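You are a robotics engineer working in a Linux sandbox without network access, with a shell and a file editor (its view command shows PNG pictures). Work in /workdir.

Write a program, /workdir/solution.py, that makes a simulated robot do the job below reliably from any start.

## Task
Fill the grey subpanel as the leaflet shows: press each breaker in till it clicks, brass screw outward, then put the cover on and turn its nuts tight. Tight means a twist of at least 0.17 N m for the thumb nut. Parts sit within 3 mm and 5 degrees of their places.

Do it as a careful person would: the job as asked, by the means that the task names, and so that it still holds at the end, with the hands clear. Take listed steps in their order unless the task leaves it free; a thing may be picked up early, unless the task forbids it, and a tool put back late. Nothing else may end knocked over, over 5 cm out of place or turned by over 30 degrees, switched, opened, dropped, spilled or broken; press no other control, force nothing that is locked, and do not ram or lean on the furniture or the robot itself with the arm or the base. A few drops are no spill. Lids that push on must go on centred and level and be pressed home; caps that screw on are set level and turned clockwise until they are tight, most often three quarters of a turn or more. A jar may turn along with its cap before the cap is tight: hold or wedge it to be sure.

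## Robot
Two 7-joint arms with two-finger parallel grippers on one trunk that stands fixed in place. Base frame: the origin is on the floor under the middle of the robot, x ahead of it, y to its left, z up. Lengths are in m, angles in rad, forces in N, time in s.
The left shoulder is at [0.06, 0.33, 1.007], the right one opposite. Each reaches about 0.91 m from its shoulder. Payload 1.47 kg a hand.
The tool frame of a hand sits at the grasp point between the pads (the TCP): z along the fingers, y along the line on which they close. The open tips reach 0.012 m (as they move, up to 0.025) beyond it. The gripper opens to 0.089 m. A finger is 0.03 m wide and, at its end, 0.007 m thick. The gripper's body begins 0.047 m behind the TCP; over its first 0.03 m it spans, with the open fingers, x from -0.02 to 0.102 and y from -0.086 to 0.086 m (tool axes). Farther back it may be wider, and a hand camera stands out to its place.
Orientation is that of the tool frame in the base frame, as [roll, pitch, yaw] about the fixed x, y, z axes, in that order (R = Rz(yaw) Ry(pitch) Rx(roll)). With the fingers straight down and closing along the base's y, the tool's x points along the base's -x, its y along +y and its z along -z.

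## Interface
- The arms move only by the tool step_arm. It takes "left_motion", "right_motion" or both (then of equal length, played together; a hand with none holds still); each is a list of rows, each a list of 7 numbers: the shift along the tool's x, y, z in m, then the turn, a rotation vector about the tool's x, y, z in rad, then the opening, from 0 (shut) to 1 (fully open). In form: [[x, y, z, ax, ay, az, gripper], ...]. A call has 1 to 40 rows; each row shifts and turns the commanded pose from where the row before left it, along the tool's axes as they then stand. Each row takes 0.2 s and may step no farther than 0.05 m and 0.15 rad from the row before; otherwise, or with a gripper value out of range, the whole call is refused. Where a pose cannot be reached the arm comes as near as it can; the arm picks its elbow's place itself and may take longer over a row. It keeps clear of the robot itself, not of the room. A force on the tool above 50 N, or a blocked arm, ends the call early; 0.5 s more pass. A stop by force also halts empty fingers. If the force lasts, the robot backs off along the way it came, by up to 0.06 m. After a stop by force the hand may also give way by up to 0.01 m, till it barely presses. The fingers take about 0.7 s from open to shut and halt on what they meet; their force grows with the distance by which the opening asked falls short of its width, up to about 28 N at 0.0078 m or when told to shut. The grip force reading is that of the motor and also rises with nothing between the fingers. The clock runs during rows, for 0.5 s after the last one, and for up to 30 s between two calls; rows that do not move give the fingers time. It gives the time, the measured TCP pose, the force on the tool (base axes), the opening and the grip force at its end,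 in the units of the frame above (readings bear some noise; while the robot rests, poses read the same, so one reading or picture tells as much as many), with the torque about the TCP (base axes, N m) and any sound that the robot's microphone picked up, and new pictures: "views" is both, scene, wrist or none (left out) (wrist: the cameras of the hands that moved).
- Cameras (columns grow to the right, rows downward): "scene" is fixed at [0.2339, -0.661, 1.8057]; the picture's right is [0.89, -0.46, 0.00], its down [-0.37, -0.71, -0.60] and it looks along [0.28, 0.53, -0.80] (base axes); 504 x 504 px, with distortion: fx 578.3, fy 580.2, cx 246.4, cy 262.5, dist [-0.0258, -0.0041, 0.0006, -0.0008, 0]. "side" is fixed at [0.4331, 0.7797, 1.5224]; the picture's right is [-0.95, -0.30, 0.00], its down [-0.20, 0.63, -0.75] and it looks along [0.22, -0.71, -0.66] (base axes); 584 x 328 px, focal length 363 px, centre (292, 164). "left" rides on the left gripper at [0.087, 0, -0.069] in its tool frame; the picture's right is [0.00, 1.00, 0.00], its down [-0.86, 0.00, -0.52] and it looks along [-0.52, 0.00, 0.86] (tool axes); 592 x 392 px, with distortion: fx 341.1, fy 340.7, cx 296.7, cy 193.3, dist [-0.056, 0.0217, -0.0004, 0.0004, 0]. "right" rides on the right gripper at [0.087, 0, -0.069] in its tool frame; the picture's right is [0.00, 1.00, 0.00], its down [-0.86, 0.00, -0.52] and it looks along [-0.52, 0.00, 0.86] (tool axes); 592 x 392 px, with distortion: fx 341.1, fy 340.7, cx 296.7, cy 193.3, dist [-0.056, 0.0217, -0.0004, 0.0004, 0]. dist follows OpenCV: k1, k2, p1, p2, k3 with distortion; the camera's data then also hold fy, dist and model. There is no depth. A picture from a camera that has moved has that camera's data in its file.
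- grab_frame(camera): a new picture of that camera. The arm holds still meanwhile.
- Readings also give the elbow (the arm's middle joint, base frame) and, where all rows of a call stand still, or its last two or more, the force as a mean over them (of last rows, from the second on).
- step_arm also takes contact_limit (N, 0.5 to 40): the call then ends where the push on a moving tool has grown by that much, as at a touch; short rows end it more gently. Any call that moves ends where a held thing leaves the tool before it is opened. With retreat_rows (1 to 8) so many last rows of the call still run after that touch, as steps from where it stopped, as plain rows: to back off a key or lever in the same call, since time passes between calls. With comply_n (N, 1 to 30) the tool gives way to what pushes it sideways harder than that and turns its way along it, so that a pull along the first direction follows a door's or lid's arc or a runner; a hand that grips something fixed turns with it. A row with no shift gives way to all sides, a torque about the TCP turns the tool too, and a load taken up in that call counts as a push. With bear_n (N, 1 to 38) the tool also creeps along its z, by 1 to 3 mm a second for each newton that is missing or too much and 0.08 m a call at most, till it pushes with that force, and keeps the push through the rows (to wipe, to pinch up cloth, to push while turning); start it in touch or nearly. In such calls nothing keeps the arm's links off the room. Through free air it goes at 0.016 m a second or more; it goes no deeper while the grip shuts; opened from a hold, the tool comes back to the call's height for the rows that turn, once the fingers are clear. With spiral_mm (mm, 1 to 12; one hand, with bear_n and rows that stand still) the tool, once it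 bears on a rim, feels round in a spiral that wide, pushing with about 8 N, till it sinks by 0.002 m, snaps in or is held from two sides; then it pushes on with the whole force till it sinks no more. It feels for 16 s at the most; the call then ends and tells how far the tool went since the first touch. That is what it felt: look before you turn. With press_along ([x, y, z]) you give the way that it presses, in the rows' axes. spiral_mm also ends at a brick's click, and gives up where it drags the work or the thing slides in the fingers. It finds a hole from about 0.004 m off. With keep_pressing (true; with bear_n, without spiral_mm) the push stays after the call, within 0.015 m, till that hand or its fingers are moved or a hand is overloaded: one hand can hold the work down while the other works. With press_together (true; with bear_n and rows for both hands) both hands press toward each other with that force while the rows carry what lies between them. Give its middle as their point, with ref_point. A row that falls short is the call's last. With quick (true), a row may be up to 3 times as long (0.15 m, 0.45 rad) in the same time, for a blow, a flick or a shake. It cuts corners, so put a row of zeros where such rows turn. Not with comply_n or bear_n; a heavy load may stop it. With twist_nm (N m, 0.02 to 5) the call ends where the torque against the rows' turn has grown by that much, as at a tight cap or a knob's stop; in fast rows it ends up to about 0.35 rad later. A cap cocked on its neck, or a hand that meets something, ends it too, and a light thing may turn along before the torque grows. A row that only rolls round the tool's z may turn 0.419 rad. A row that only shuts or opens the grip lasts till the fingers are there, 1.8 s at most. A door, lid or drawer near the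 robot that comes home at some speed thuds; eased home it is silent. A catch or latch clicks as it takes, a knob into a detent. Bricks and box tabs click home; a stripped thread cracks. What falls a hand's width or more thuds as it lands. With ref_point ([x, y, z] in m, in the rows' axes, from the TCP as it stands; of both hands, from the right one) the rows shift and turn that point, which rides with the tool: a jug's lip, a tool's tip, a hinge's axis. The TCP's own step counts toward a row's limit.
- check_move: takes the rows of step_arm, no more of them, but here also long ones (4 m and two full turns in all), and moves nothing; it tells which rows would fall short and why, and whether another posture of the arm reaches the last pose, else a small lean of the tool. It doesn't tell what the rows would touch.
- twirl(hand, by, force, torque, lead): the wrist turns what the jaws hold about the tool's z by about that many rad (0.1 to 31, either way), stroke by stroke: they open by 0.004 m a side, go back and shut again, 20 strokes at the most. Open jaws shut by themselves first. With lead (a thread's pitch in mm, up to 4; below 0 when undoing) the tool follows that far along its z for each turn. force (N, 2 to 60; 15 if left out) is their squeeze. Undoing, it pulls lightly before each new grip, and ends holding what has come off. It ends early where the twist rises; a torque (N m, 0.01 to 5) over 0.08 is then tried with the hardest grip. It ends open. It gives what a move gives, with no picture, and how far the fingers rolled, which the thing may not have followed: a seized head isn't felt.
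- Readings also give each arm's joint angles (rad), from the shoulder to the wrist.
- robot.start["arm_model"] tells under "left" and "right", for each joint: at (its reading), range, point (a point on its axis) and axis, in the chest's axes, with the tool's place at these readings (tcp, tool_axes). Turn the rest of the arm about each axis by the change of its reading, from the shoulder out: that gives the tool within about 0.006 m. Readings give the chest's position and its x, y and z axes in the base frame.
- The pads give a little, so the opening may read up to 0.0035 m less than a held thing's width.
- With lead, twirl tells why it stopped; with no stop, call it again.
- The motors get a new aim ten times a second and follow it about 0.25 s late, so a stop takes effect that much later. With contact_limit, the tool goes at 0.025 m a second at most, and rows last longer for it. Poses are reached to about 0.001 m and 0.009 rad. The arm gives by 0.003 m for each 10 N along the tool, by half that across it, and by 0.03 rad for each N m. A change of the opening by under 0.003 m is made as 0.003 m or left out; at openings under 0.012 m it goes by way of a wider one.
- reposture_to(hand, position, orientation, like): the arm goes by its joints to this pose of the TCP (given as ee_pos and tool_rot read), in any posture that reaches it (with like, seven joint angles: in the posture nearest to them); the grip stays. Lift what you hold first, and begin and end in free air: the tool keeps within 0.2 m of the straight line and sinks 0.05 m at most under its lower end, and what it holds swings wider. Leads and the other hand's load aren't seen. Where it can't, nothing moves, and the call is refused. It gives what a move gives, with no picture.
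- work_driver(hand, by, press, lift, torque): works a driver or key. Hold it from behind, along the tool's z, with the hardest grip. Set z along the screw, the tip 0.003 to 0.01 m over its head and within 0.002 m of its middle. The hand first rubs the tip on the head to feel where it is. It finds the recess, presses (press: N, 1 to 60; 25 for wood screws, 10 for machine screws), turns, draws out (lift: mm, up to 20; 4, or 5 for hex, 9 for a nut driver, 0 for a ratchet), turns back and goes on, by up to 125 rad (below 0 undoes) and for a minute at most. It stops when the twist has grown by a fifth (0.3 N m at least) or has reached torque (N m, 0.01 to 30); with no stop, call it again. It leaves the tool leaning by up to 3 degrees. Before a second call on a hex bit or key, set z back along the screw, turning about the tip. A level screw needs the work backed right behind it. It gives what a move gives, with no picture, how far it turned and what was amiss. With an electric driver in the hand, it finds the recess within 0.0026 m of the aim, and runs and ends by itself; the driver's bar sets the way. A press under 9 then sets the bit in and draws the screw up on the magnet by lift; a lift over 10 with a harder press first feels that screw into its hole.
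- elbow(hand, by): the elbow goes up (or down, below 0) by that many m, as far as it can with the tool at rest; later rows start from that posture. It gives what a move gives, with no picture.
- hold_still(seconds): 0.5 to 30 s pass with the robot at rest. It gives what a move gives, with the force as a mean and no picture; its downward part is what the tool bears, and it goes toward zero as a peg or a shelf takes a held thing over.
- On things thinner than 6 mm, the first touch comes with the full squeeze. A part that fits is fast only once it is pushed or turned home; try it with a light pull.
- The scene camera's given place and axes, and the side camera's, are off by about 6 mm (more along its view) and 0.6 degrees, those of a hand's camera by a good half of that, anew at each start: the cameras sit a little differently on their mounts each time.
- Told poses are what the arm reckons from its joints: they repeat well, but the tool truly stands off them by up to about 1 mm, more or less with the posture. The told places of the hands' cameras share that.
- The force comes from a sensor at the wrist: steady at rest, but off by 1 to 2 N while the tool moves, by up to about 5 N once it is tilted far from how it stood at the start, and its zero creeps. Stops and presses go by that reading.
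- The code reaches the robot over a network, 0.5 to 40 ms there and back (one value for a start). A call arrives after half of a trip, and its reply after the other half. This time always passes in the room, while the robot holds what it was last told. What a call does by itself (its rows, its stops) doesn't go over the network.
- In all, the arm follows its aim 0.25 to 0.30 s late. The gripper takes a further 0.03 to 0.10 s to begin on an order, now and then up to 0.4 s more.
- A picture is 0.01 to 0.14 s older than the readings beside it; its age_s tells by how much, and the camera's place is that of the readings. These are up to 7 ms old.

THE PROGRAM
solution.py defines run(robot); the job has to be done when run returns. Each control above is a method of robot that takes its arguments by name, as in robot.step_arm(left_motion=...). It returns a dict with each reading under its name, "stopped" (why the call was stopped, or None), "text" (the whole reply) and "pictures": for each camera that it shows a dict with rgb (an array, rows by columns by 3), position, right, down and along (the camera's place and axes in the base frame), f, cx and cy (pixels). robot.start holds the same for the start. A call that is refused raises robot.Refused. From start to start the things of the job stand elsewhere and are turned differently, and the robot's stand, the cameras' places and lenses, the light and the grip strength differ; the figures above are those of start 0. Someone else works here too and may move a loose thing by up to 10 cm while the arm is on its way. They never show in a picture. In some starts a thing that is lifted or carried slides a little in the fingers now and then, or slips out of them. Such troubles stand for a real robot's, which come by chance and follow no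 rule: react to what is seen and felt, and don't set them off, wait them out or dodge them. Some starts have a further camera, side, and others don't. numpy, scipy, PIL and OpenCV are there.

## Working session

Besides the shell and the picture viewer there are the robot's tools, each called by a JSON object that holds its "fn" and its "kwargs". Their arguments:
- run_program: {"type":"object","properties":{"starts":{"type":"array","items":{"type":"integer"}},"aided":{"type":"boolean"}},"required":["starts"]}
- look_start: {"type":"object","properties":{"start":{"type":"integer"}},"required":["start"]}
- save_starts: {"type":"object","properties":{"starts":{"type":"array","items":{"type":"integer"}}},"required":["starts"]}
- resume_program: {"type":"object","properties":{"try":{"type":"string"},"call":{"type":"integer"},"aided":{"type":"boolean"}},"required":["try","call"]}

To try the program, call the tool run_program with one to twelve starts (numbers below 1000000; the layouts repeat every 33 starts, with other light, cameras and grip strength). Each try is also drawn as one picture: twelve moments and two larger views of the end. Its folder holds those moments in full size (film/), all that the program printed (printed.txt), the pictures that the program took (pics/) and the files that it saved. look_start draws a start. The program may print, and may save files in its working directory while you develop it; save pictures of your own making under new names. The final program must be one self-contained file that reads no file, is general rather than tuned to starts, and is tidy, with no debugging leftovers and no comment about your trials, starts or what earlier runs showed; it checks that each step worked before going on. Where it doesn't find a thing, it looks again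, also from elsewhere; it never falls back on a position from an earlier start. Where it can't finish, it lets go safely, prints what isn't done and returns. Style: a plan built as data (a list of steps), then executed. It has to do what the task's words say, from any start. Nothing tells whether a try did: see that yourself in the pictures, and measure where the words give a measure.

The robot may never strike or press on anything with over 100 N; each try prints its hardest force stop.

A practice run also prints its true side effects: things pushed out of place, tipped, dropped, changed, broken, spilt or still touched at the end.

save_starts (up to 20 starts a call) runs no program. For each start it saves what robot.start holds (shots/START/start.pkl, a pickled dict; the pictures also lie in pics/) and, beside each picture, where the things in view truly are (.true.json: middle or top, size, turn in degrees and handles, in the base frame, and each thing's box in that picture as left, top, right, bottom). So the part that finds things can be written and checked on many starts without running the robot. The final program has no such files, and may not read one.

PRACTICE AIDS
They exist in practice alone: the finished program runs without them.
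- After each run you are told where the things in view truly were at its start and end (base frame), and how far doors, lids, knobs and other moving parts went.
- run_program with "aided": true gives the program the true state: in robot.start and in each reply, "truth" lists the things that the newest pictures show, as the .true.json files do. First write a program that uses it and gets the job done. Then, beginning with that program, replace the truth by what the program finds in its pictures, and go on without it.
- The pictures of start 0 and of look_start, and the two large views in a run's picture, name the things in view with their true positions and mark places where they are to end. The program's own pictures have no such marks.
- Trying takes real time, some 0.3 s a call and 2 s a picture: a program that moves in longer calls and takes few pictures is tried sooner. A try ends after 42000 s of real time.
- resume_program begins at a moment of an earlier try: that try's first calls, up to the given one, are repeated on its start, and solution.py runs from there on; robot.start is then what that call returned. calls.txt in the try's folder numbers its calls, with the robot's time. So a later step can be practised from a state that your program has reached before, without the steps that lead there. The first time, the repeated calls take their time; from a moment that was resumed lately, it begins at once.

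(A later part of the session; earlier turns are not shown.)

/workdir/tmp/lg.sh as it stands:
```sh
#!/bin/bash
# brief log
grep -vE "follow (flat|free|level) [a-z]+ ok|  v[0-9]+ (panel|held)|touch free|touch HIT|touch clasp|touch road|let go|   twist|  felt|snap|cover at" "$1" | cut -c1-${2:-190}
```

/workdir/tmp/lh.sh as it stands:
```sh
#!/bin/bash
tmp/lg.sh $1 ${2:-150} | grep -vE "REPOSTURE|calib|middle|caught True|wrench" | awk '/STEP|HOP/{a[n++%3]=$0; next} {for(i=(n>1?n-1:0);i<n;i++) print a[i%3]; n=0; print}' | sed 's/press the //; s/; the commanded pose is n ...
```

{"fn": "run_program", "kwargs": {"starts": [301,200,306,307,308,309], "aided": true}}

```text
start 301: the program ran to its end; ended at 2841 s after 1599 calls; force stops 0; side effects: none; picture: runs/036_start301/film.png
truly, at the start (base frame, m): main breaker middle [0.606, 0.3, 0.776], turned -92.0 degrees; red breaker middle [0.734, -0.304, 0.775], turned -87.0 degrees; red breaker middle [0.711, -0.418, 0.775], turned -106.0 degrees; blue breaker middle [0.812, -0.228, 0.775], turned -70.0 degrees; white breaker middle [0.723, -0.351, 0.775], turned -84.0 degrees; blue breaker middle [0.708, -0.223, 0.775], turned -89.0 degrees; blue breaker middle [0.611, -0.319, 0.775], turned -82.0 degrees; blue breaker middle [0.601, -0.41, 0.775], turned -91.0 degrees; red breaker middle [0.6, -0.207, 0.775], turned -78.0 degrees; double breaker middle [0.58, 0.194, 0.776], turned -99.0 degrees; white breaker middle [0.595, -0.365, 0.775], turned -90.0 degrees; red breaker middle [0.564, -0.259, 0.775], turned -91.0 degrees; double breaker middle [0.568, 0.38, 0.776], turned -103.0 degrees; panel cover middle [0.77, 0.302, 0.767], turned -90.0 degrees; thumb nut middle [0.559,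 0.074, 0.747], turned -123.0 degrees; thumb nut middle [0.554, 0.003, 0.747], turned -74.0 degrees
truly, at the end (base frame, m): main breaker middle [0.675, 0.056, 0.786], turned -90.0 degrees; red breaker middle [0.675, 0.018, 0.786], turned -90.0 degrees; red breaker middle [0.676, -0.007, 0.786], turned -90.0 degrees; blue breaker middle [0.675, -0.109, 0.786], turned -90.0 degrees; white breaker middle [0.755, -0.033, 0.786], turned 90.0 degrees; blue breaker middle [0.755, 0.069, 0.786], turned 90.0 degrees; blue breaker middle [0.675, -0.084, 0.786], turned -90.0 degrees; blue breaker middle [0.676, -0.033, 0.786], turned -90.0 degrees; red breaker middle [0.755, 0.043, 0.786], turned 90.0 degrees; double breaker middle [0.755, -0.096, 0.786], turned 90.0 degrees; white breaker middle [0.675, -0.058, 0.786], turned -90.0 degrees; red breaker middle [0.755, -0.058, 0.786], turned 90.0 degrees; double breaker middle [0.755, 0.005, 0.786], turned 90.0 degrees; panel cover middle [0.716, -0.021, 0.816], turned -90.0 degrees; thumb nut middle [0.81, 0.1, 0.813], turned -117.0 degrees; thumb nut middle [0.62, 0.1, 0.813], turned -70.0 degrees
undone 0

start 200: the program ran to its end; ended at 2183 s after 1350 calls; force stops 0; side effects: none; picture: runs/036_start200/film.png
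truly, at the start (base frame, m): main breaker middle [0.595, 0.274, 0.776], turned -102.0 degrees; red breaker middle [0.818, -0.293, 0.775], turned -84.0 degrees; red breaker middle [0.804, -0.44, 0.775], turned -87.0 degrees; blue breaker middle [0.746, -0.205, 0.775], turned -78.0 degrees; white breaker middle [0.694, -0.413, 0.775], turned -67.0 degrees; blue breaker middle [0.713, -0.303, 0.775], turned -95.0 degrees; blue breaker middle [0.563, -0.308, 0.775], turned -111.0 degrees; blue breaker middle [0.592, -0.428, 0.775], turned -92.0 degrees; red breaker middle [0.597, -0.203, 0.775], turned -78.0 degrees; double breaker middle [0.578, 0.166, 0.776], turned -85.0 degrees; white breaker middle [0.572, -0.374, 0.775], turned -87.0 degrees; red breaker middle [0.595, -0.255, 0.775], turned -90.0 degrees; double breaker middle [0.594, 0.369, 0.776], turned -113.0 degrees; panel cover middle [0.77, 0.302, 0.767], turned -90.0 degrees; thumb nut middle [0.566, 0.09, 0.747], turned -100.0 degrees; thumb nut middle [0.532, -0.011, 0.747], turned -90.0 degrees
truly, at the end (base frame, m): main breaker middle [0.676, 0.056, 0.786], turned -90.0 degrees; red breaker middle [0.676, 0.018, 0.786], turned -90.0 degrees; red breaker middle [0.675, -0.008, 0.786], turned -90.0 degrees; blue breaker middle [0.755, 0.069, 0.786], turned 90.0 degrees; white breaker middle [0.754, -0.033, 0.786], turned 90.0 degrees; blue breaker middle [0.675, -0.084, 0.786], turned -90.0 degrees; blue breaker middle [0.675, -0.109, 0.786], turned -90.0 degrees; blue breaker middle [0.675, -0.033, 0.786], turned -90.0 degrees; red breaker middle [0.754, -0.058, 0.786], turned 90.0 degrees; double breaker middle [0.754, -0.097, 0.786], turned 90.0 degrees; white breaker middle [0.675, -0.058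, 0.786], turned -90.0 degrees; red breaker middle [0.755, 0.043, 0.786], turned 90.0 degrees; double breaker middle [0.755, 0.005, 0.786], turned 90.0 degrees; panel cover middle [0.716, -0.021, 0.816], turned -90.0 degrees; thumb nut middle [0.81, 0.1, 0.813], turned -82.0 degrees; thumb nut middle [0.62, 0.1, 0.813], turned -86.0 degrees
undone 0

start 306: the program ran to its end; ended at 2086 s after 1324 calls; force stops 0; side effects: none; picture: runs/036_start306/film.png
truly, at the start (base frame, m): main breaker middle [0.569, 0.283, 0.776], turned -70.0 degrees; red breaker middle [0.814, -0.258, 0.775], turned -64.0 degrees; red breaker middle [0.782, -0.425, 0.775], turned -98.0 degrees; blue breaker middle [0.709, -0.198, 0.775], turned -78.0 degrees; white breaker middle [0.729, -0.322, 0.775], turned -82.0 degrees; blue breaker middle [0.7, -0.266, 0.775], turned -83.0 degrees; blue breaker middle [0.579, -0.306, 0.775], turned -80.0 degrees; blue breaker middle [0.655, -0.452, 0.775], turned -117.0 degrees; red breaker middle [0.577, -0.195, 0.775], turned -90.0 degrees; double breaker middle [0.58, 0.183, 0.776], turned -86.0 degrees; white breaker middle [0.595, -0.388, 0.775], turned -87.0 degrees; red breaker middle [0.583, -0.257, 0.775], turned -94.0 degrees; double breaker middle [0.581, 0.405, 0.776], turned -86.0 degrees; panel cover middle [0.77, 0.302, 0.767], turned -90.0 degrees; thumb nut middle [0.543, 0.084, 0.747], turned -91.0 degrees; thumb nut middle [0.549, 0.016, 0.747], turned -82.0 degrees
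truly, at the end (base frame, m): main breaker middle [0.676, 0.056, 0.786], turned -90.0 degrees; red breaker middle [0.675, -0.008, 0.786], turned -90.0 degrees; red breaker middle [0.755, 0.043, 0.786], turned 90.0 degrees; blue breaker middle [0.675, -0.084, 0.786], turned -90.0 degrees; white breaker middle [0.754, -0.033, 0.786], turned 90.0 degrees; blue breaker middle [0.675, -0.033, 0.786], turned -90.0 degrees; blue breaker middle [0.755, 0.069, 0.786], turned 90.0 degrees; blue breaker middle [0.675, -0.109, 0.786], turned -90.0 degrees; red breaker middle [0.676, 0.018, 0.786], turned -90.0 degrees; double breaker middle [0.755, 0.005, 0.786], turned 90.0 degrees; white breaker middle [0.675, -0.058, 0.786], turned -90.0 degrees; red breaker middle [0.754, -0.058, 0.786], turned 90.0 degrees; double breaker middle [0.754, -0.097, 0.786], turned 90.0 degrees; panel cover middle [0.715, -0.019, 0.816], turned -90.0 degrees; thumb nut middle [0.81, 0.1, 0.813], turned -84.0 degrees; thumb nut middle [0.81, -0.14, 0.813], turned -117.0 degrees
undone 0

start 307: the program ran to its end; ended at 3786 s after 1463 calls; force stops 0; side effects: subpanel lights on the floor; picture: runs/036_start307/film.png
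truly, at the start (base frame, m): main breaker middle [0.604, 0.275, 0.776], turned -94.0 degrees; red breaker middle [0.697, -0.319, 0.775], turned -86.0 degrees; red breaker middle [0.813, -0.399, 0.775], turned -118.0 degrees; blue breaker middle [0.741, -0.206, 0.775], turned -103.0 degrees; white breaker middle [0.696, -0.381, 0.775], turned -106.0 degrees; blue breaker middle [0.767, -0.262, 0.775], turned -96.0 degrees; blue breaker middle [0.593, -0.315, 0.775], turned -84.0 degrees; blue breaker middle [0.69, -0.444, 0.775], turned -73.0 degrees; red breaker middle [0.618, -0.19, 0.775], turned -103.0 degrees; double breaker middle [0.579, 0.186, 0.776], turned -113.0 degrees; white breaker middle [0.594, -0.377, 0.775], turned -97.0 degrees; red breaker middle [0.583, -0.254, 0.775], turned -100.0 degrees; double breaker middle [0.56, 0.399, 0.776], turned -100.0 degrees; panel cover middle [0.77, 0.302, 0.767], turned -90.0 degrees; thumb nut middle [0.532, 0.052, 0.747], turned -102.0 degrees; thumb nut middle [0.561, -0.011, 0.747], turned -78.0 degrees
truly, at the end (base frame, m): main breaker middle [0.676, 0.056, 0.786], turned -90.0 degrees; red breaker middle [0.676, 0.018, 0.786], turned -90.0 degrees; red breaker middle [0.675, -0.008, 0.786], turned -90.0 degrees; blue breaker middle [0.755, 0.069, 0.786], turned 90.0 degrees; white breaker middle [0.701, -0.429, 0.752], turned -62.0 degrees; blue breaker middle [0.675, -0.033, 0.786], turned -90.0 degrees; blue breaker middle [0.675, -0.084, 0.786], turned -90.0 degrees; blue breaker middle [0.538, -0.85, 0.012], turned -155.0 degrees; red breaker middle [0.755, 0.043, 0.786], turned 90.0 degrees; double breaker middle [0.754, -0.097, 0.786], turned 90.0 degrees; white breaker middle [0.594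, -0.377, 0.775], turned -97.0 degrees; red breaker middle [0.754, -0.058, 0.786], turned 90.0 degrees; double breaker middle [0.755, 0.005, 0.786], turned 90.0 degrees; panel cover middle [0.77, 0.302, 0.767], turned -90.0 degrees; thumb nut middle [0.532, 0.052, 0.747], turned -102.0 degrees; thumb nut middle [0.561, -0.011, 0.747], turned -78.0 degrees
undone 9

start 308: the program ran to its end; ended at 2538 s after 1442 calls; force stops 0; side effects: none; picture: runs/036_start308/film.png
truly, at the start (base frame, m): main breaker middle [0.592, 0.289, 0.776], turned -82.0 degrees; red breaker middle [0.805, -0.227, 0.775], turned -112.0 degrees; red breaker middle [0.807, -0.366, 0.775], turned -66.0 degrees; blue breaker middle [0.709, -0.194, 0.775], turned -98.0 degrees; white breaker middle [0.699, -0.347, 0.775], turned -89.0 degrees; blue breaker middle [0.734, -0.297, 0.775], turned -90.0 degrees; blue breaker middle [0.579, -0.315, 0.775], turned -94.0 degrees; blue breaker middle [0.685, -0.425, 0.775], turned -69.0 degrees; red breaker middle [0.614, -0.189, 0.775], turned -88.0 degrees; double breaker middle [0.594, 0.161, 0.776], turned -74.0 degrees; white breaker middle [0.572, -0.405, 0.775], turned -77.0 degrees; red breaker middle [0.675, -0.248, 0.775], turned -97.0 degrees; double breaker middle [0.58, 0.376, 0.776], turned -117.0 degrees; panel cover middle [0.77, 0.302, 0.767], turned -90.0 degrees; thumb nut middle [0.558, 0.051, 0.747], turned -100.0 degrees; thumb nut middle [0.564, 0.011, 0.747], turned -84.0 degrees
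truly, at the end (base frame, m): main breaker middle [0.676, 0.056, 0.786], turned -90.0 degrees; red breaker middle [0.675, -0.007, 0.786], turned -90.0 degrees; red breaker middle [0.755, -0.058, 0.786], turned 90.0 degrees; blue breaker middle [0.675, -0.084, 0.786], turned -90.0 degrees; white breaker middle [0.755, -0.033, 0.786], turned 90.0 degrees; blue breaker middle [0.755, 0.069, 0.786], turned 90.0 degrees; blue breaker middle [0.675, -0.033, 0.786], turned -90.0 degrees; blue breaker middle [0.675, -0.109, 0.786], turned -90.0 degrees; red breaker middle [0.755, 0.043, 0.786], turned 90.0 degrees; double breaker middle [0.755, -0.096, 0.786], turned 90.0 degrees; white breaker middle [0.675, -0.058, 0.786], turned -90.0 degrees; red breaker middle [0.675, 0.018, 0.786], turned -90.0 degrees; double breaker middle [0.755, 0.005, 0.786], turned 90.0 degrees; panel cover middle [0.715, -0.02, 0.816], turned -90.0 degrees; thumb nut middle [0.81, 0.1, 0.813], turned -77.0 degrees; thumb nut middle [0.62, 0.1, 0.813], turned -78.0 degrees
undone 0

start 309: the program ran to its end; ended at 2070 s after 1311 calls; force stops 0; side effects: none; picture: runs/036_start309/film.png
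truly, at the start (base frame, m): main breaker middle [0.574, 0.285, 0.776], turned -83.0 degrees; red breaker middle [0.731, -0.308, 0.775], turned -95.0 degrees; red breaker middle [0.825, -0.303, 0.775], turned -128.0 degrees; blue breaker middle [0.716, -0.203, 0.775], turned -74.0 degrees; white breaker middle [0.784, -0.373, 0.775], turned -96.0 degrees; blue breaker middle [0.691, -0.257, 0.775], turned -91.0 degrees; blue breaker middle [0.614, -0.304, 0.775], turned -84.0 degrees; blue breaker middle [0.591, -0.457, 0.775], turned -83.0 degrees; red breaker middle [0.597, -0.194, 0.775], turned -91.0 degrees; double breaker middle [0.584, 0.172, 0.776], turned -94.0 degrees; white breaker middle [0.647, -0.384, 0.775], turned -82.0 degrees; red breaker middle [0.565, -0.243, 0.775], turned -81.0 degrees; double breaker middle [0.59, 0.413, 0.776], turned -63.0 degrees; panel cover middle [0.77, 0.302, 0.767], turned -90.0 degrees; thumb nut middle [0.549, 0.07, 0.747], turned -71.0 degrees; thumb nut middle [0.577, 0.026, 0.747], turned -89.0 degrees
truly, at the end (base frame, m): main breaker middle [0.676, 0.056, 0.786], turned -90.0 degrees; red breaker middle [0.755, 0.043, 0.786], turned 90.0 degrees; red breaker middle [0.676, 0.018, 0.786], turned -90.0 degrees; blue breaker middle [0.675, -0.084, 0.786], turned -90.0 degrees; white breaker middle [0.754, -0.033, 0.786], turned 90.0 degrees; blue breaker middle [0.755, 0.069, 0.786], turned 90.0 degrees; blue breaker middle [0.675, -0.033, 0.786], turned -90.0 degrees; blue breaker middle [0.675, -0.109, 0.786], turned -90.0 degrees; red breaker middle [0.754, -0.058, 0.786], turned 90.0 degrees; double breaker middle [0.755, 0.005, 0.786], turned 90.0 degrees; white breaker middle [0.675, -0.058,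 0.786], turned -90.0 degrees; red breaker middle [0.675, -0.008, 0.786], turned -90.0 degrees; double breaker middle [0.754, -0.097, 0.786], turned 90.0 degrees; panel cover middle [0.716, -0.021, 0.816], turned -90.0 degrees; thumb nut middle [0.62, 0.1, 0.813], turned -75.0 degrees; thumb nut middle [0.81, 0.1, 0.813], turned -87.0 degrees
undone 0
```

```bash
cd /workdir; for s in 301 200 306 308 309 307; do echo "== $s"; tmp/lh.sh runs/036_start$s/log.txt 170 | grep -E "LOST|SLID|END|least|:|DRAG" | head -24; done
```

```text
== 301
  401 c239    !  stopped in row 13 (right hand): the held thing left the tool
  401 c239   LOST red at [649.3  35.3 876.6] w 24.8>22.4 g 0.0 stopped in row 13 (right hand): the held thing left the tool
red breaker into slot 2 of the far row: the red slipped from the fingers
  492 c256  DRAG red [670.2 -10.7 775.4] tilt 90 left by [ -0. -20.   0.] lean 25 wind -1 slack 120 truth[-0.2  0.7 -0.4] tilt 90
red breaker into slot 2 of the far row: the red had to be drawn clear
red breaker into slot 2 of the far row: the red does not sit on its seat
  867 c402   v94 SLID red [ 0.2 -1.4  0.7 -2.8 -0.5  0.8] e0.82 c0.88 s0.27 tilt 2.7 truth[ 0.6 -0.4 -0.6] tilt 3
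red breaker into slot 2 of the far row: the red does not sit on its seat
 1003 c466    !  stopped in row 4 (right hand): the held thing left the tool
 1003 c466   LOST red at [ 565.2 -259.4  806.5] w 24.8>22.7 g 0.1 stopped in row 4 (right hand): the held thing left the tool;
red breaker into slot 6 of the far row: the red slipped from the fingers
 1359 c662   v137 SLID blue [-0.7 -0.7 -2.9 -1.7  0.2  0.1] e0.97 c0.94 s0.23 tilt 1.7 truth[ 0.4  0.6 -1.1] tilt 2
 1686 c911    !  stopped in row 5 (right hand): the held thing left the tool
 1686 c911   LOST white at [ 673.9 -271.4  806.6] w 24.8>22.4 g 0.1 stopped in row 5 (right hand): the held thing left the tool;
white breaker into slot 6 of the near row: the white slipped from the fingers
 2841 c1599 least grip force while holding 15.8
 2841 c1599 END [] 0 drift [0.3 0.6 1.1] real 3767 cpu 627 rss 637
== 200
blue breaker into slot 1 of the far row: the blue does not sit on its seat
 2183 c1350 least grip force while holding 15.8
 2183 c1350 END [] 0 drift [0.3 0.6 1.9] real 2873 cpu 324 rss 567
== 306
 2086 c1324 least grip force while holding 16.0
 2086 c1324 END [] 0 drift [0.3 0.6 1.8] real 2735 cpu 289 rss 569
== 308
  215 c103    !  stopped in row 13 (left hand): the held thing left the tool
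  215 c103   LOST double at [671.7  89.9 876.6] w 50.1>48.4 g 0.1 stopped in row 13 (left hand): the held thing left the tool;
double breaker into slot 3 of the far row: the double slipped from the fingers
  392 c178   v45 SLID double [ 2.5  0.3 -0.4  0.1 -0.1 -0. ] e0.90 c0.80 s0.29 tilt 0.2 truth[0.2 0.2 0.5] tilt 0
  519 c261    !  stopped in row 4 (right hand): the held thing left the tool
  519 c261   LOST red at [ 666.9 -245.7  876.2] w 24.8>22.4 g 0.1 stopped in row 4 (right hand): the held thing left the tool;
red breaker into slot 2 of the far row: the red slipped from the fingers
  816 c417   v82 SLID red [ 0.3 -0.3 -4.  -0.2  1.5  0.2] e0.91 c0.96 s0.28 tilt 1.3 truth[-0.5 -1.1 -1.1] tilt 1
red breaker into slot 3 of the near row: the right arm fell short
 1004 c545    ! thud stopped in row 16 (right hand): the held thing left the tool
 1004 c545   LOST blue at [ 712.7 -271.2  876.3] w 24.8>22.4 g 0.1 stopped in row 16 (right hand): the held thing left the tool
blue breaker into slot 1 of the far row: the blue slipped from the fingers
 1114 c575   v110 SLID blue [ 0.3  0.  -2.2  0.   2.1  0. ] e0.92 c0.91 s0.22 tilt 2.3 truth[-1.  -0.9 -1. ] tilt 2
blue breaker into slot 1 of the far row: the blue does not sit on its seat
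 1420 c765   v141 SLID white [-0.4  1.6 -4.3  1.9  0.2  0.1] e0.89 c0.99 s0.28 tilt 1.7 truth[-1.  -0.5 -1.7] tilt 1
 2538 c1442 least grip force while holding 16.0
 2538 c1442 END [] 0 drift [0.3 0.6 1.2] real 3295 cpu 508 rss 566
== 309
 2070 c1311 least grip force while holding 16.4
 2070 c1311 END [] 0 drift [0.3 0.6 1.2] real 2770 cpu 284 rss 570
== 307
  275 c123   v35 SLID double [ -2.1  -0.  -19.7   0.2   3.4   0.2] e0.80 c0.86 s0.40 tilt 3.6 truth[1.  1.1 0. ] tilt 3
  481 c270    !  stopped in row 5 (right hand): the held thing left the tool
  481 c270   LOST red at [ 686.8 -298.9  875.9] w 24.8>22.8 g 0.0 stopped in row 5 (right hand): the held thing left the tool;
red breaker into slot 6 of the far row: the red slipped from the fingers
  682 c326  recovered; missing {'blue': 1}
  726 c339   v80 SLID red [ 0.   0.7 -4.2  0.8  0.1 -0.1] e0.90 c0.93 s0.27 tilt 0.7 truth[ 0.2 -0.7 -0.7] tilt 0
  811 c397   v89 SLID red [-0.1  0.4 -4.2 -0.1  0.7  0.1] e0.92 c0.95 s0.28 tilt 0.6 truth[ 0.1 -0.6 -0.2] tilt 1
  912 c462   v98 SLID red [-3.2  2.5  0.7 -2.8 -3.6  0.4] e0.79 c0.86 s0.24 tilt 4.5 truth[ 3.9 -2.6 -1.3] tilt 0
 1096 c584    !  stopped in row 4 (right hand): the held thing left the tool
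 1096 c584   LOST blue at [ 705.8 -187.7  875.1] w 24.8>22.3 g 0.1 stopped in row 4 (right hand): the held thing left the tool;
blue breaker into slot 7 of the near row: the blue slipped from the fingers
 1243 c631  recovered; missing {'blue': 1}
blue breaker into slot 8 of the near row: no blue is to be seen
 1522 c776  recovered; missing {'blue': 1}
blue breaker into slot 8 of the near row: no blue is to be seen
 1646 c815  recovered; missing {'blue': 1}
blue breaker into slot 8 of the near row: no blue is to be seen
 1761 c852  recovered; missing {'blue': 1}
blue breaker into slot 8 of the near row: no blue is to be seen
 1885 c891  recovered; missing {'blue': 1}
blue breaker into slot 8 of the near row: no blue is to be seen
 2013 c930  recovered; missing {'blue': 1}
blue breaker into slot 8 of the near row: no blue is to be seen
 2142 c971  recovered; missing {'blue': 1}
```

```bash
cd /workdir; n=$(grep -n "HOP blue \[69" runs/036_start307/log.txt | head -1 | cut -d: -f1); sed -n "$((n-1)),$((n+30))p" runs/036_start307/log.txt | cut -c1-220
```

```text
sed: invalid option -- '1'
Usage: sed [OPTION]... {script-only-if-no-other-script} [input-file]...

  -n, --quiet, --silent
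                 suppress automatic printing of pattern space
      --debug
                 annotate program execution
  -e script, --expression=script
                 add the script to the commands to be executed
  -f script-file, --file=script-file
                 add the contents of script-file to the commands to be executed
  --follow-symlinks
                 follow symlinks when processing in place
  -i[SUFFIX], --in-place[=SUFFIX]
                 edit files in place (makes backup if SUFFIX supplied)
  -l N, --line-length=N
                 specify the desired line-wrap length for the 'l' command
  --posix
                 disable all GNU extensions.
  -E, -r, --regexp-extended
                 use extended regular expressions in the script
                 (for portability use POSIX -E).
  -s, --separate
                 consider files as separate rather than as a single,
                 continuous long stream.
      --sandbox
                 operate in sandbox mode (disable e/r/w commands).
  -u, --unbuffered
                 load minimal amounts of data from the input files and flush
                 the output buffers more often
  -z, --null-data
                 separate lines by NUL characters
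      --help     display this help and exit
      --version  output version information and exit

If no -e, --expression, -f, or --file option is given, then the first
non-option argument is taken as the sed script to interpret.  All
remaining arguments are names of input files; if no input files are
specified, then the standard input is read.

GNU sed home page: <https://www.gnu.org/software/sed/>.
General help using GNU software: <https://www.gnu.org/gethelp/>.
```

```bash
cd /workdir; n=$(grep -n "c270    !" runs/036_start307/log.txt | head -1 | cut -d: -f1); sed -n "$((n-8)),$((n+24))p" runs/036_start307/log.txt | cut -c1-200; cat tmp/off.py | head -40
```

```text
  458 c258    ! snap 
  458 c258   snap after F [-0.7  2.7 17.1] now [-0.3  1.7 20.6]
  459 c259 STEP press the red breaker into slot 6 of the far row real 832
  459 c261  HOP red [ 696.9 -318.4  776.3] tilt 0 right stage [ 672. -302.] tilt 0 c5.6 w25/34 lean 25>25 wind 4>-104 slack 190>93
  470 c264   v55 follow flat red ok [ 0.  -0.1 -0.  -0.   0.  -0.2] e0.90 c0.84 s0.37  truth[ 0.1 -0.5 -1.3] tilt 0
  474 c265   touch free [-0.4  0.1 -0.2] F [0.  1.9 0. ]  q [ -3  31   4 113  -2  12  -3]
  476 c267   touch clasp w 24.8 open 22.8 g 17.1
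  478 c268   touch road 1 [ 687.5 -298.4  806.6]
  481 c270    !  stopped in row 5 (right hand): the held thing left the tool; the commanded pose is now the measured one
  481 c270   LOST red at [ 686.8 -298.9  875.9] w 24.8>22.8 g 0.0 stopped in row 5 (right hand): the held thing left the tool;
press the red breaker into slot 6 of the far row: the red slipped from the fingers
  481 c270  RECOVER 1 v55
  483 c271    ! thud, thud 
  483 c271   touch clasp w 0.0 open 0.0 g 23.2
  483 c271   forget red [ 686.8 -299.1  875.8] truth[ -19.8  -53.9 -123.8] tilt 90
  499 c277    REPOSTURE None right [ -67.   35.   83.   93.  145.  -83. -160.] > [ 17. -17. -27. 123.  -8.  72.  -7.]
  503 c279   v58 follow flat blue FAILED [0. 0. 0. 0. 0. 0.] e0.17 c0.04 s1.26  truth[-111.1  123.9   -0.3] tilt 0
  503 c279   forget blue [ 690.1 -443.9  776.3] truth[-111.1  123.9   -0.3] tilt 0
  503 c279   v58 follow flat blue ok [-14.4  -5.   -0.2  -0.1   0.1 -16.3] e0.85 c0.84 s0.98  truth[-0.3 -0.6  0. ] tilt 0
  503 c279   v58 follow flat white FAILED [0. 0. 0. 0. 0. 0.] e0.18 c0.27 s1.51  truth[  4.8 -48.1 -24.4] tilt 90
  503 c279   forget white [ 696.2 -380.9  776.4] truth[  4.8 -48.1 -24.4] tilt 90
  503 c279   v58 found red [ 667.7 -352.8  752.6] tilt 90 trust 0.81/0.6 truth[-0.7 -0.2 -0.6] tilt 90 real 910
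  503 c279   v58 found white [ 701.4 -428.1  753.7] tilt 90 trust 0.71/0.6 truth[-0.4 -0.9 -1.7] tilt 90 real 987
  573 c308   forget red [ 667.7 -352.8  752.6] truth[-0.7 -0.2 -0.6] tilt 90
  609 c310    REPOSTURE None left [-41. -17.  25. 124.   7.  72. -20.] > [ 14. -17. -24. 124.  -7.  72.  -7.]
  627 c316    REPOSTURE None right [ -67.   36.   83.   93.  144.  -83. -160.] > [ 14. -17. -24. 124.  -7.  72.  -7.]
  631 c318   v75 found red [ 667.5 -353.   752.7] tilt 90 trust 0.84/0.6 truth[-0.5  0.  -0.7] tilt 90 real 1151
  631 c318   forget white [ 701.4 -428.1  753.7] truth[-0.4 -0.9 -1.7] tilt 90
  678 c324    REPOSTURE None right [ -67.   41.   89.   93.  139.  -87. -155.] > [ 15. -17. -25. 124.  -7.  72.  -7.]
  682 c326   v78 found white [ 701.5 -429.2  752.7] tilt 90 trust 0.71/0.6 truth[-0.5  0.2 -0.7] tilt 90 real 1237
  682 c326  recovered; missing {'blue': 1}
  682 c328  HOP red [ 583.6 -254.   776.3] tilt 0 right stage [ 642. -218.] tilt 0 c5.7 w25/34 lean 25>25 wind -24>-106 slack 292>110
  712 c330   v79 follow flat red ok [-0.  -0.1 -0.5  0.   0.   0.1] e0.82 c0.86 s0.37  truth[-0.6  0.1 -0.8] tilt 0
import sys,pickle,glob,time
exec(open('/workdir/src/a_geometry.py').read()+open('/workdir/src/b_vision.py').read()+open('/workdir/src/c_scene.py').read())
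np.set_printoptions(precision=2,suppress=True,linewidth=170)
def mk(f,mount,w=FULLY_OPEN):
    p=pickle.load(open(f,'rb')); v=View(p,mount,p['tool'],p.get('width',w),f.split('/')[-1][0]); v.truth=p.get('truth'); return v
def draw(v,things,s=2,others=()):
    im=cv2.resize(v.rgb.astype(np.uint8),None,fx=s,fy=s,interpolation=cv2.INTER_CUBIC)
    for t in things:
        m=v.match(t,[o for o in others if o is not t],2.5)
        if not len(m[0]): continue
        P,miss,_=v.misfit(t.pose,m)
        for u,ok in zip(v.project(P),(m[3]>0)&(abs(miss)<1.2)): cv2.circle(im,tuple(((u+.5)*s-.5).round().astype(int)),1+(s>2),(255,0,255) if ok else (0,255,255),-1)
    return im
def sheet(ims,cols,name='a.png'):
    ims=list(ims)
    while len(ims)%cols: ims.append(ims[0]*0)
    cv2.imwrite('/workdir/tmp/'+name,np.vstack([np.hstack(ims[r:r+cols]) for r in range(0,len(ims),cols)])[...,::-1])
def load(run,n):
    d=glob.glob('/workdir/runs/%s'%run)[0]; p=pickle.load(open('%s/v%03d.pkl'%(d,n),'rb')); p['rgb']=cv2.imread('%s/v%03d.png'%(d,n))[...,::-1]
    v=View(p,p['mount'],p['tool'],p['width'],p['camera']); v.p=p; v.truth=p['truth']; v.things=[Thing(*t) for t in p['things']]; return v
def crop(v,im,point,half,s):
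    u=((v.project(np.array(point))+.5)*s).astype(int); h=half*s; im=np.pad(im,((h,h),(h,h),(0,0))); u=u.clip(0,v.size*s); return im[u[1]:u[1]+2*h,u[0]:u[0]+2*h]
```

View /workdir/runs/036_start307/film.png

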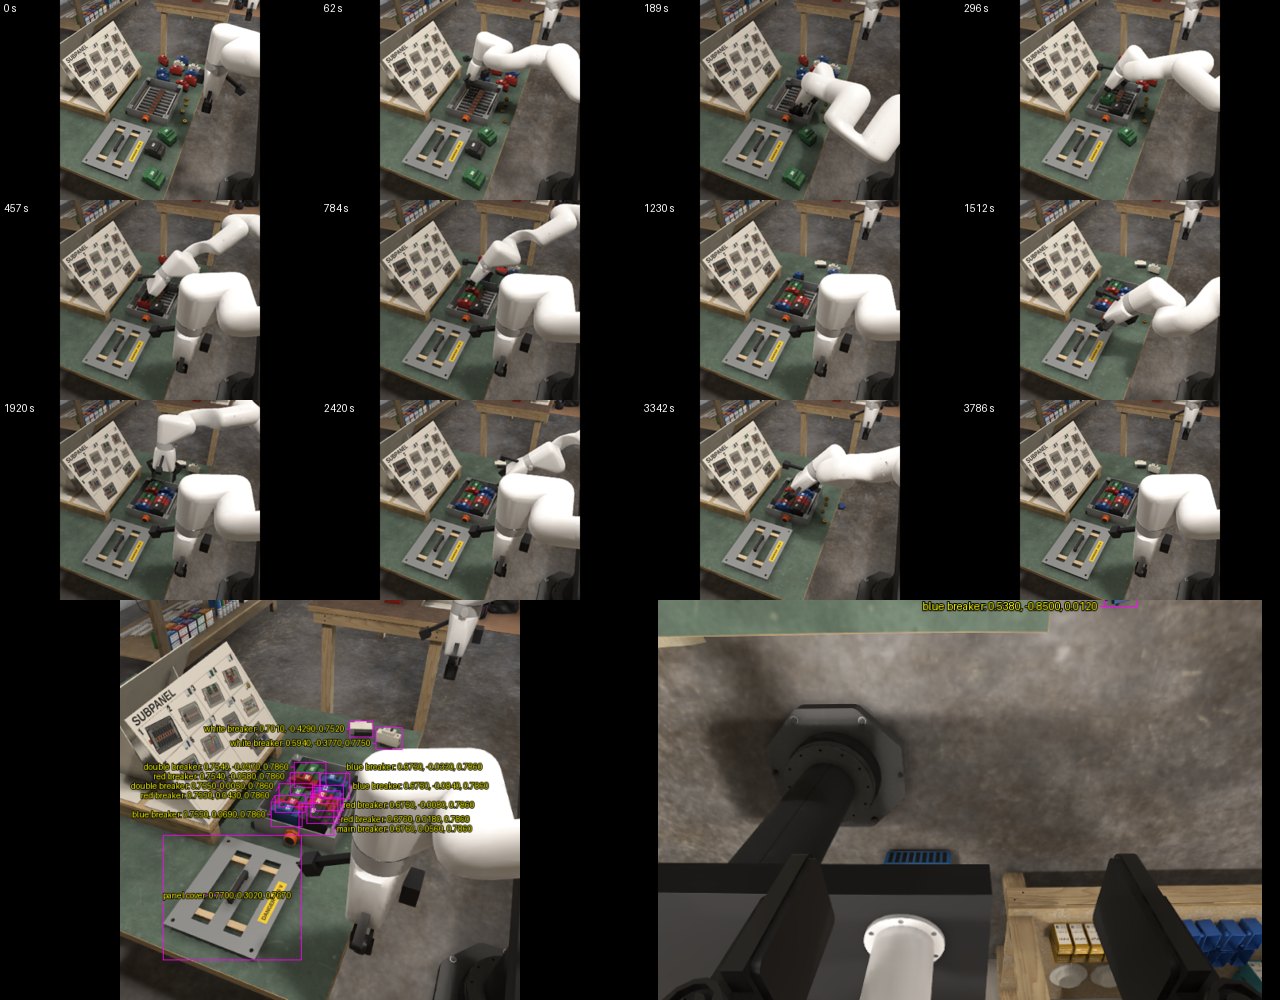

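```bash
cd /workdir; show(){ n=$(grep -n "$2" runs/036_start$1/log.txt | sed -n "${5:-1}p" | cut -d: -f1); echo "== $1"; sed -n "$((n-$3)),$((n+$4))p" runs/036_start$1/log.txt | cut -c1-230; }; show 308 "fell short" 9 8; show 308 "does not sit" 12 4; show 200 "does not sit" 14 4; show 301 "does not sit" 12 3 1;  show 301 "does not sit" 12 3 2
```

```text
== 308
  881 c458   touch HIT [-0.6 -0.4  5.8] F [-1.1  0.8  2.2] seat[ 10.7 267.3 -12.3  -0.3   0.2  12.8] q [ 42  48 -49 132 -35 -51  47]
  881 c458   let go seat [ 10.7 267.3 -12.3  -0.3   0.2  12.8] F [-1.1  0.8  2.2]
  886 c462   v89 follow flat red ok [-0.7 -0.3  0.4 -0.  -0.  -0. ] e0.74 c0.89 s0.32  truth[ 0.7 -1.7 -0.4] tilt 0
  886 c463  HOP red [ 665.3 -248.3  776.4] tilt 0 right final c1.9 w25/34 lean 25>25 wind 6>-34 slack 211>101
  889 c465   v90 follow flat red ok [ 0.2 -0.4 -0.  -0.   0.  -0.2] e0.84 c0.88 s0.37  truth[ 0.4 -1.3 -0.4] tilt 0
  892 c466   touch free [-1.4  0.9 -0.8] F [-0.3  0.5  1.2]  q [  32   53  -49   83 -116  -45  129]
  896 c470   touch clasp w 24.8 open 22.8 g 16.8
  897 c471   touch road 2 [ 695.2 -248.8  806. ]
  902 c474    REFUSED reposture_to it found no way there; nothing moved
press the red breaker into slot 3 of the near row: the right arm fell short
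  902 c474  RECOVER 1 v90
  904 c476   touch clasp w 24.8 open 22.8 g 17.5
  908 c478   v91 held red [ 0.1 -0.  -0.   0.   0.2  0.2] e0.92 c0.86 s0.27 tilt 0.3 truth[ 0.  -0.1 -1.3] tilt 0
  908 c478   v91 follow flat blue ok [ 0.1 -0.8 -0.2 -0.   0.  -0.7] e0.83 c0.88 s0.32  truth[ 0.2 -0.2 -0.8] tilt 0
  908 c478   v91 follow flat blue ok [ 0.4 -0.9 -0.2  0.   0.   0.5] e0.80 c0.83 s0.38  truth[ 0.1  0.2 -1.2] tilt 0
  908 c478   v91 follow flat blue ok [-0.6 -0.4  0.4 -0.   0.1 -0.5] e0.87 c0.86 s0.52  truth[ 0.8  0.5 -1.1] tilt 0
  908 c478   v91 follow flat white ok [ 0.6 -0.6  0.3  0.   0.  -0.1] e0.82 c0.95 s0.47  truth[ 0.5 -0.  -1.1] tilt 0
  920 c486   touch HIT [-0.9 -0.9  6.1] F [-0.9  0.4  1.1] seat[-48.9 268.1 -12.1   0.    0.1   7.8] q [ 30  81 -84  54 -87 -69 146]
== 308
 1114 c575   v110 SLID blue [ 0.3  0.  -2.2  0.   2.1  0. ] e0.92 c0.91 s0.22 tilt 2.3 truth[-1.  -0.9 -1. ] tilt 2
 1114 c575   v110 panel [0.  0.2 0.1 0.1 0.2 0. ] e0.93
 1120 c581   touch free [-0.1  0.4 -0.4] F [-0.9  0.7 -0.3] seat[-0.2 -0.1 53.6 -0.3 -0.  -0.1] q [ 39  60 -12  50  -8  48  39]
 1121 c582   v111 held blue [ 0.4  0.1  0.1 -0.  -0.2  0.1] e0.86 c0.90 s0.22 tilt 0.4 truth[-1.2 -0.9 -0.5] tilt 0
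 1121 c582   v111 panel [ 0.3  0.1  0.2  0.   0.1 -0. ] e0.87
 1124 c583   touch free [-0.1  0.1  0.7] F [-0.9  0.7 -0.1] seat[ 0.1 -0.3 25.3 -0.3 -0.1 -0. ] q [ 39  61 -12  52  -8  45  40]
 1124 c584   v112 held blue [-0.2  0.1  0.1 -0.  -0.   0. ] e0.92 c0.90 s0.22 tilt 0.5 truth[-1.1 -0.6 -1.3] tilt 0
 1124 c584   v112 panel [0.2 0.1 0.1 0.  0.1 0. ] e0.85
 1124 c584   let go seat [ 0.  -0.3 25.5 -0.3 -0.1  0. ] F [-0.7  0.6 -0.3]
 1129 c588   v113 panel [0.1 0.3 0.4 0.  0.1 0. ] e0.88
 1129 c588   v113 follow free blue ok [-0.1 -1.3  0.7 -3.5  0.4  0.7] e0.77 c0.89 s0.35 seat[-0.3 -3.7  0.5 -3.5  0.4  0.7] truth[-1.   0.6 -1.5] tilt 0
 1129 c588   forget blue [755.   68.4 788.5] truth[-1.   0.6 -1.5] tilt 0
press the blue breaker into slot 1 of the far row: the blue does not sit on its seat
 1129 c588  RECOVER 2 v113
 1148 c595   v116 follow flat cover ok [-1.  -0.5 -0.7  0.1  0.1  0.1] e0.92 c0.86 s0.90  truth[-0.   0.7  0.5] tilt 0
 1148 c595   v116 follow flat nut ok [ 0.6 -1.   0.1 -0.  -0.   1.2] e0.93 c0.91 s0.32  truth[-0.3  0.3 -0.3] tilt 0
 1148 c595   v116 found blue [754.7  68.6 786.8] tilt 0 trust 0.77/0.6 truth[-0.7  0.4  0.2] tilt 0 real 1687
== 200
  727 c453   touch clasp w 24.9 open 22.9 g 17.4
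  729 c454   touch road 2 [ 685.4 -213.2  804.5]
  735 c457   v81 held blue [ 0.3  0.1  0.3 -0.   0.1  0.1] e0.97 c0.91 s0.22 tilt 0.2 truth[-0.2 -0.3  2.2] tilt 0
  735 c457   v81 panel [ 0.1  0.1  0.4  0.   0.2 -0. ] e0.90
  744 c465   touch free [-0.1  0.4 -0.3] F [ 1.6 -0.1 -0.3] seat[-0.4  0.  53.7 -0.1  0.1 -0.1] q [ 34  57   0  57 -24  43  48]
  744 c466   v82 held blue [ 0.2 -0.1  0.   0.  -0.1  0.1] e0.97 c0.90 s0.22 tilt 0.3 truth[-0.9 -0.   1.9] tilt 0
  744 c466   v82 panel [ 0.2 -0.   0.2 -0.   0.2  0.1] e0.88
  747 c467   touch free [ 0.1  0.  -0.1] F [ 1.1  0.2 -0.6] seat[ 0.2 -0.2 26.8 -0.1 -0.1 -0.1] q [ 34  59  -1  58 -25  41  50]
  748 c468   v83 held blue [ 0.1  0.2 -0.1 -0.   0.   0. ] e0.97 c0.89 s0.22 tilt 0.3 truth[-0.3  0.   1.7] tilt 0
  748 c468   v83 panel [ 0.3 -0.1  0.4 -0.   0.2  0.1] e0.87
  754 c475   let go seat [-0.  -0.4 27.1  0.  -0.1 -0. ] F [ 1.  -0.2 -1. ]
  758 c479   v84 panel [0.3 0.1 0.3 0.1 0.2 0.1] e0.85
  758 c479   v84 follow free blue ok [ 0.   0.   7.3  3.  -0.2 -0.2] e0.82 c0.93 s0.47 seat[ 0.2  1.7  7.3  3.  -0.3 -0.2] truth[-0.9  1.2  2.9] tilt 6
  758 c479   forget blue [754.9  68.8 792.1] truth[-0.9  1.2  2.9] tilt 6
press the blue breaker into slot 1 of the far row: the blue does not sit on its seat
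  758 c479  RECOVER 1 v84
  777 c486   v87 found blue [753.8  69.5 794.9] tilt 6 trust 0.87/0.7 truth[0.2 0.5 0.1] tilt 6 real 1199
  777 c486   forget blue [753.8  69.5 794.9] truth[0.2 0.5 0.1] tilt 6
  816 c492   v90 found blue [753.7  69.5 794.8] tilt 6 trust 0.84/0.7 truth[0.3 0.5 0.2] tilt 6 real 1247
== 301
  690 c321   v69 held red [-0.6 -0.4  0.1  0.1  0.  -0. ] e0.96 c0.83 s0.32 tilt 0.4 truth[-0.5  0.8 -0.5] tilt 0
  690 c321   v69 panel [0.2 0.1 0.1 0.  0.1 0. ] e0.92
  694 c324   touch free [ 0.2 -0.1 -0.2] F [ 0.1  0.9 -1.5] seat[ 0.  -0.3 53.8 -0.   0.   0.2] q [ 55  67 -52  53  40  54  18]
  695 c325   v70 held red [-0.  -0.1  0.1  0.1 -0.  -0.1] e0.94 c0.87 s0.32 tilt 0.2 truth[-0.3  0.3 -0.7] tilt 0
  695 c325   v70 panel [ 0.  -0.1  0.1 -0.   0.   0. ] e0.89
  701 c331   touch free [ 0.1  0.3 -0.4] F [-0.2  0.7 -2. ] seat[ 0.1  0.4 25.6  0.2 -0.1 -0.2] q [ 56  70 -53  54  43  51  17]
  702 c332   v71 held red [0.  0.2 0.  0.  0.  0. ] e0.94 c0.86 s0.32 tilt 0.1 truth[ 0.   0.8 -1.2] tilt 0
  702 c332   v71 panel [-0.1 -0.1  0.2  0.   0.1  0. ] e0.85
  708 c339   let go seat [ 0.6 -0.2 26.6 -0.2  0.2  0.3] F [-0.1  1.1 -1.7]
  711 c343   v72 panel [ 0.2  0.   0.2 -0.   0.1  0.1] e0.87
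  711 c343   v72 follow free red ok [ 1.1  0.2  5.2 -0.1 -9.6 -0.1] e0.75 c0.80 s0.42 seat[ 6.7 -0.   5.6 -0.1 -9.5 -0.1] truth[ 0.1  0.9 -1.5] tilt 11
  711 c343   forget red [755.9  43.1 792.5] truth[ 0.1  0.9 -1.5] tilt 11
press the red breaker into slot 2 of the far row: the red does not sit on its seat
  711 c343  RECOVER 3 v72
  726 c349   v75 follow flat nut ok [  1.3  -1.5   0.2  -0.   -0.  -11.9] e0.96 c0.95 s0.47  truth[0.1 0.6 0.2] tilt 0
  726 c349   v75 found red [756.7  43.2 790.6] tilt 12 trust 0.85/0.7 truth[-0.7  0.8  0.4] tilt 11 real 1239
== 301
  867 c402   v94 panel [-0.2  0.4 -0.3 -0.1 -0.1  0.1] e0.94
  876 c410   touch free [0.3 0.1 1. ] F [ 0.9 -0.1 -0.9] seat[ 0.   0.4 55.   0.   0.2  0. ] q [ 10  66   9  35  24  74 -83]
  877 c411   v95 held red [-0.  -0.5 -0.1 -0.1 -0.   0.3] e0.86 c0.88 s0.28 tilt 0.3 truth[ 0.5 -0.4 -0.9] tilt 1
  877 c411   v95 panel [ 0.   0.2 -0.1 -0.1 -0.1  0.1] e0.93
  885 c419   touch free [-0.1 -0.1 -0. ] F [ 0.8 -0.4 -0.9] seat[-0.4  0.  14.   0.   0.2  0.3] q [ 10  66   9  41  24  69 -85]
  886 c420   v96 held red [-0.   0.3  0.2 -0.3  0.2  0.2] e0.84 c0.76 s0.24 tilt 0.4 truth[ 0.6 -0.5 -0.4] tilt 1
  886 c420   v96 panel [-0.2  0.3  0.2 -0.1 -0.   0.1] e0.90
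  893 c428   touch HIT [ 0.5 -0.5  6.1] F [ 0.7 -0.3 -0.1] seat[ 0.5 -0.2  0.1  0.2 -0.  -0.1] q [ 10  67   9  40  24  68 -86]
  893 c428   let go seat [ 0.5 -0.2  0.1  0.2 -0.  -0.1] F [ 0.7 -0.3 -0.1]
  897 c432   v97 panel [-0.1  0.5 -0.1 -0.1 -0.1  0.1] e0.91
  897 c432   v97 follow free red ok [ 0.1  2.8 -0.4  5.1 -0.1  0.1] e0.74 c0.81 s0.34 seat[ 0.1  5.7 -0.1  5.  -0.1  0.2] truth[ 0.3 -2.6 -0.3] tilt 0
  897 c432   forget red [753.7  46.6 787.3] truth[ 0.3 -2.6 -0.3] tilt 0
press the red breaker into slot 2 of the far row: the red does not sit on its seat
  897 c432  RECOVER 4 v97
  909 c438   v100 follow flat blue ok [-1.1  2.  -0.4 -0.   0.  -0.9] e0.78 c0.94 s0.25  truth[ 1.  -1.1 -0.2] tilt 0
  909 c438   v100 follow flat nut ok [ -0.6   1.1  -0.2   0.    0.  -73.1] e0.99 c0.98 s0.28  truth[-14.8  50.6  -0.7] tilt 0
```

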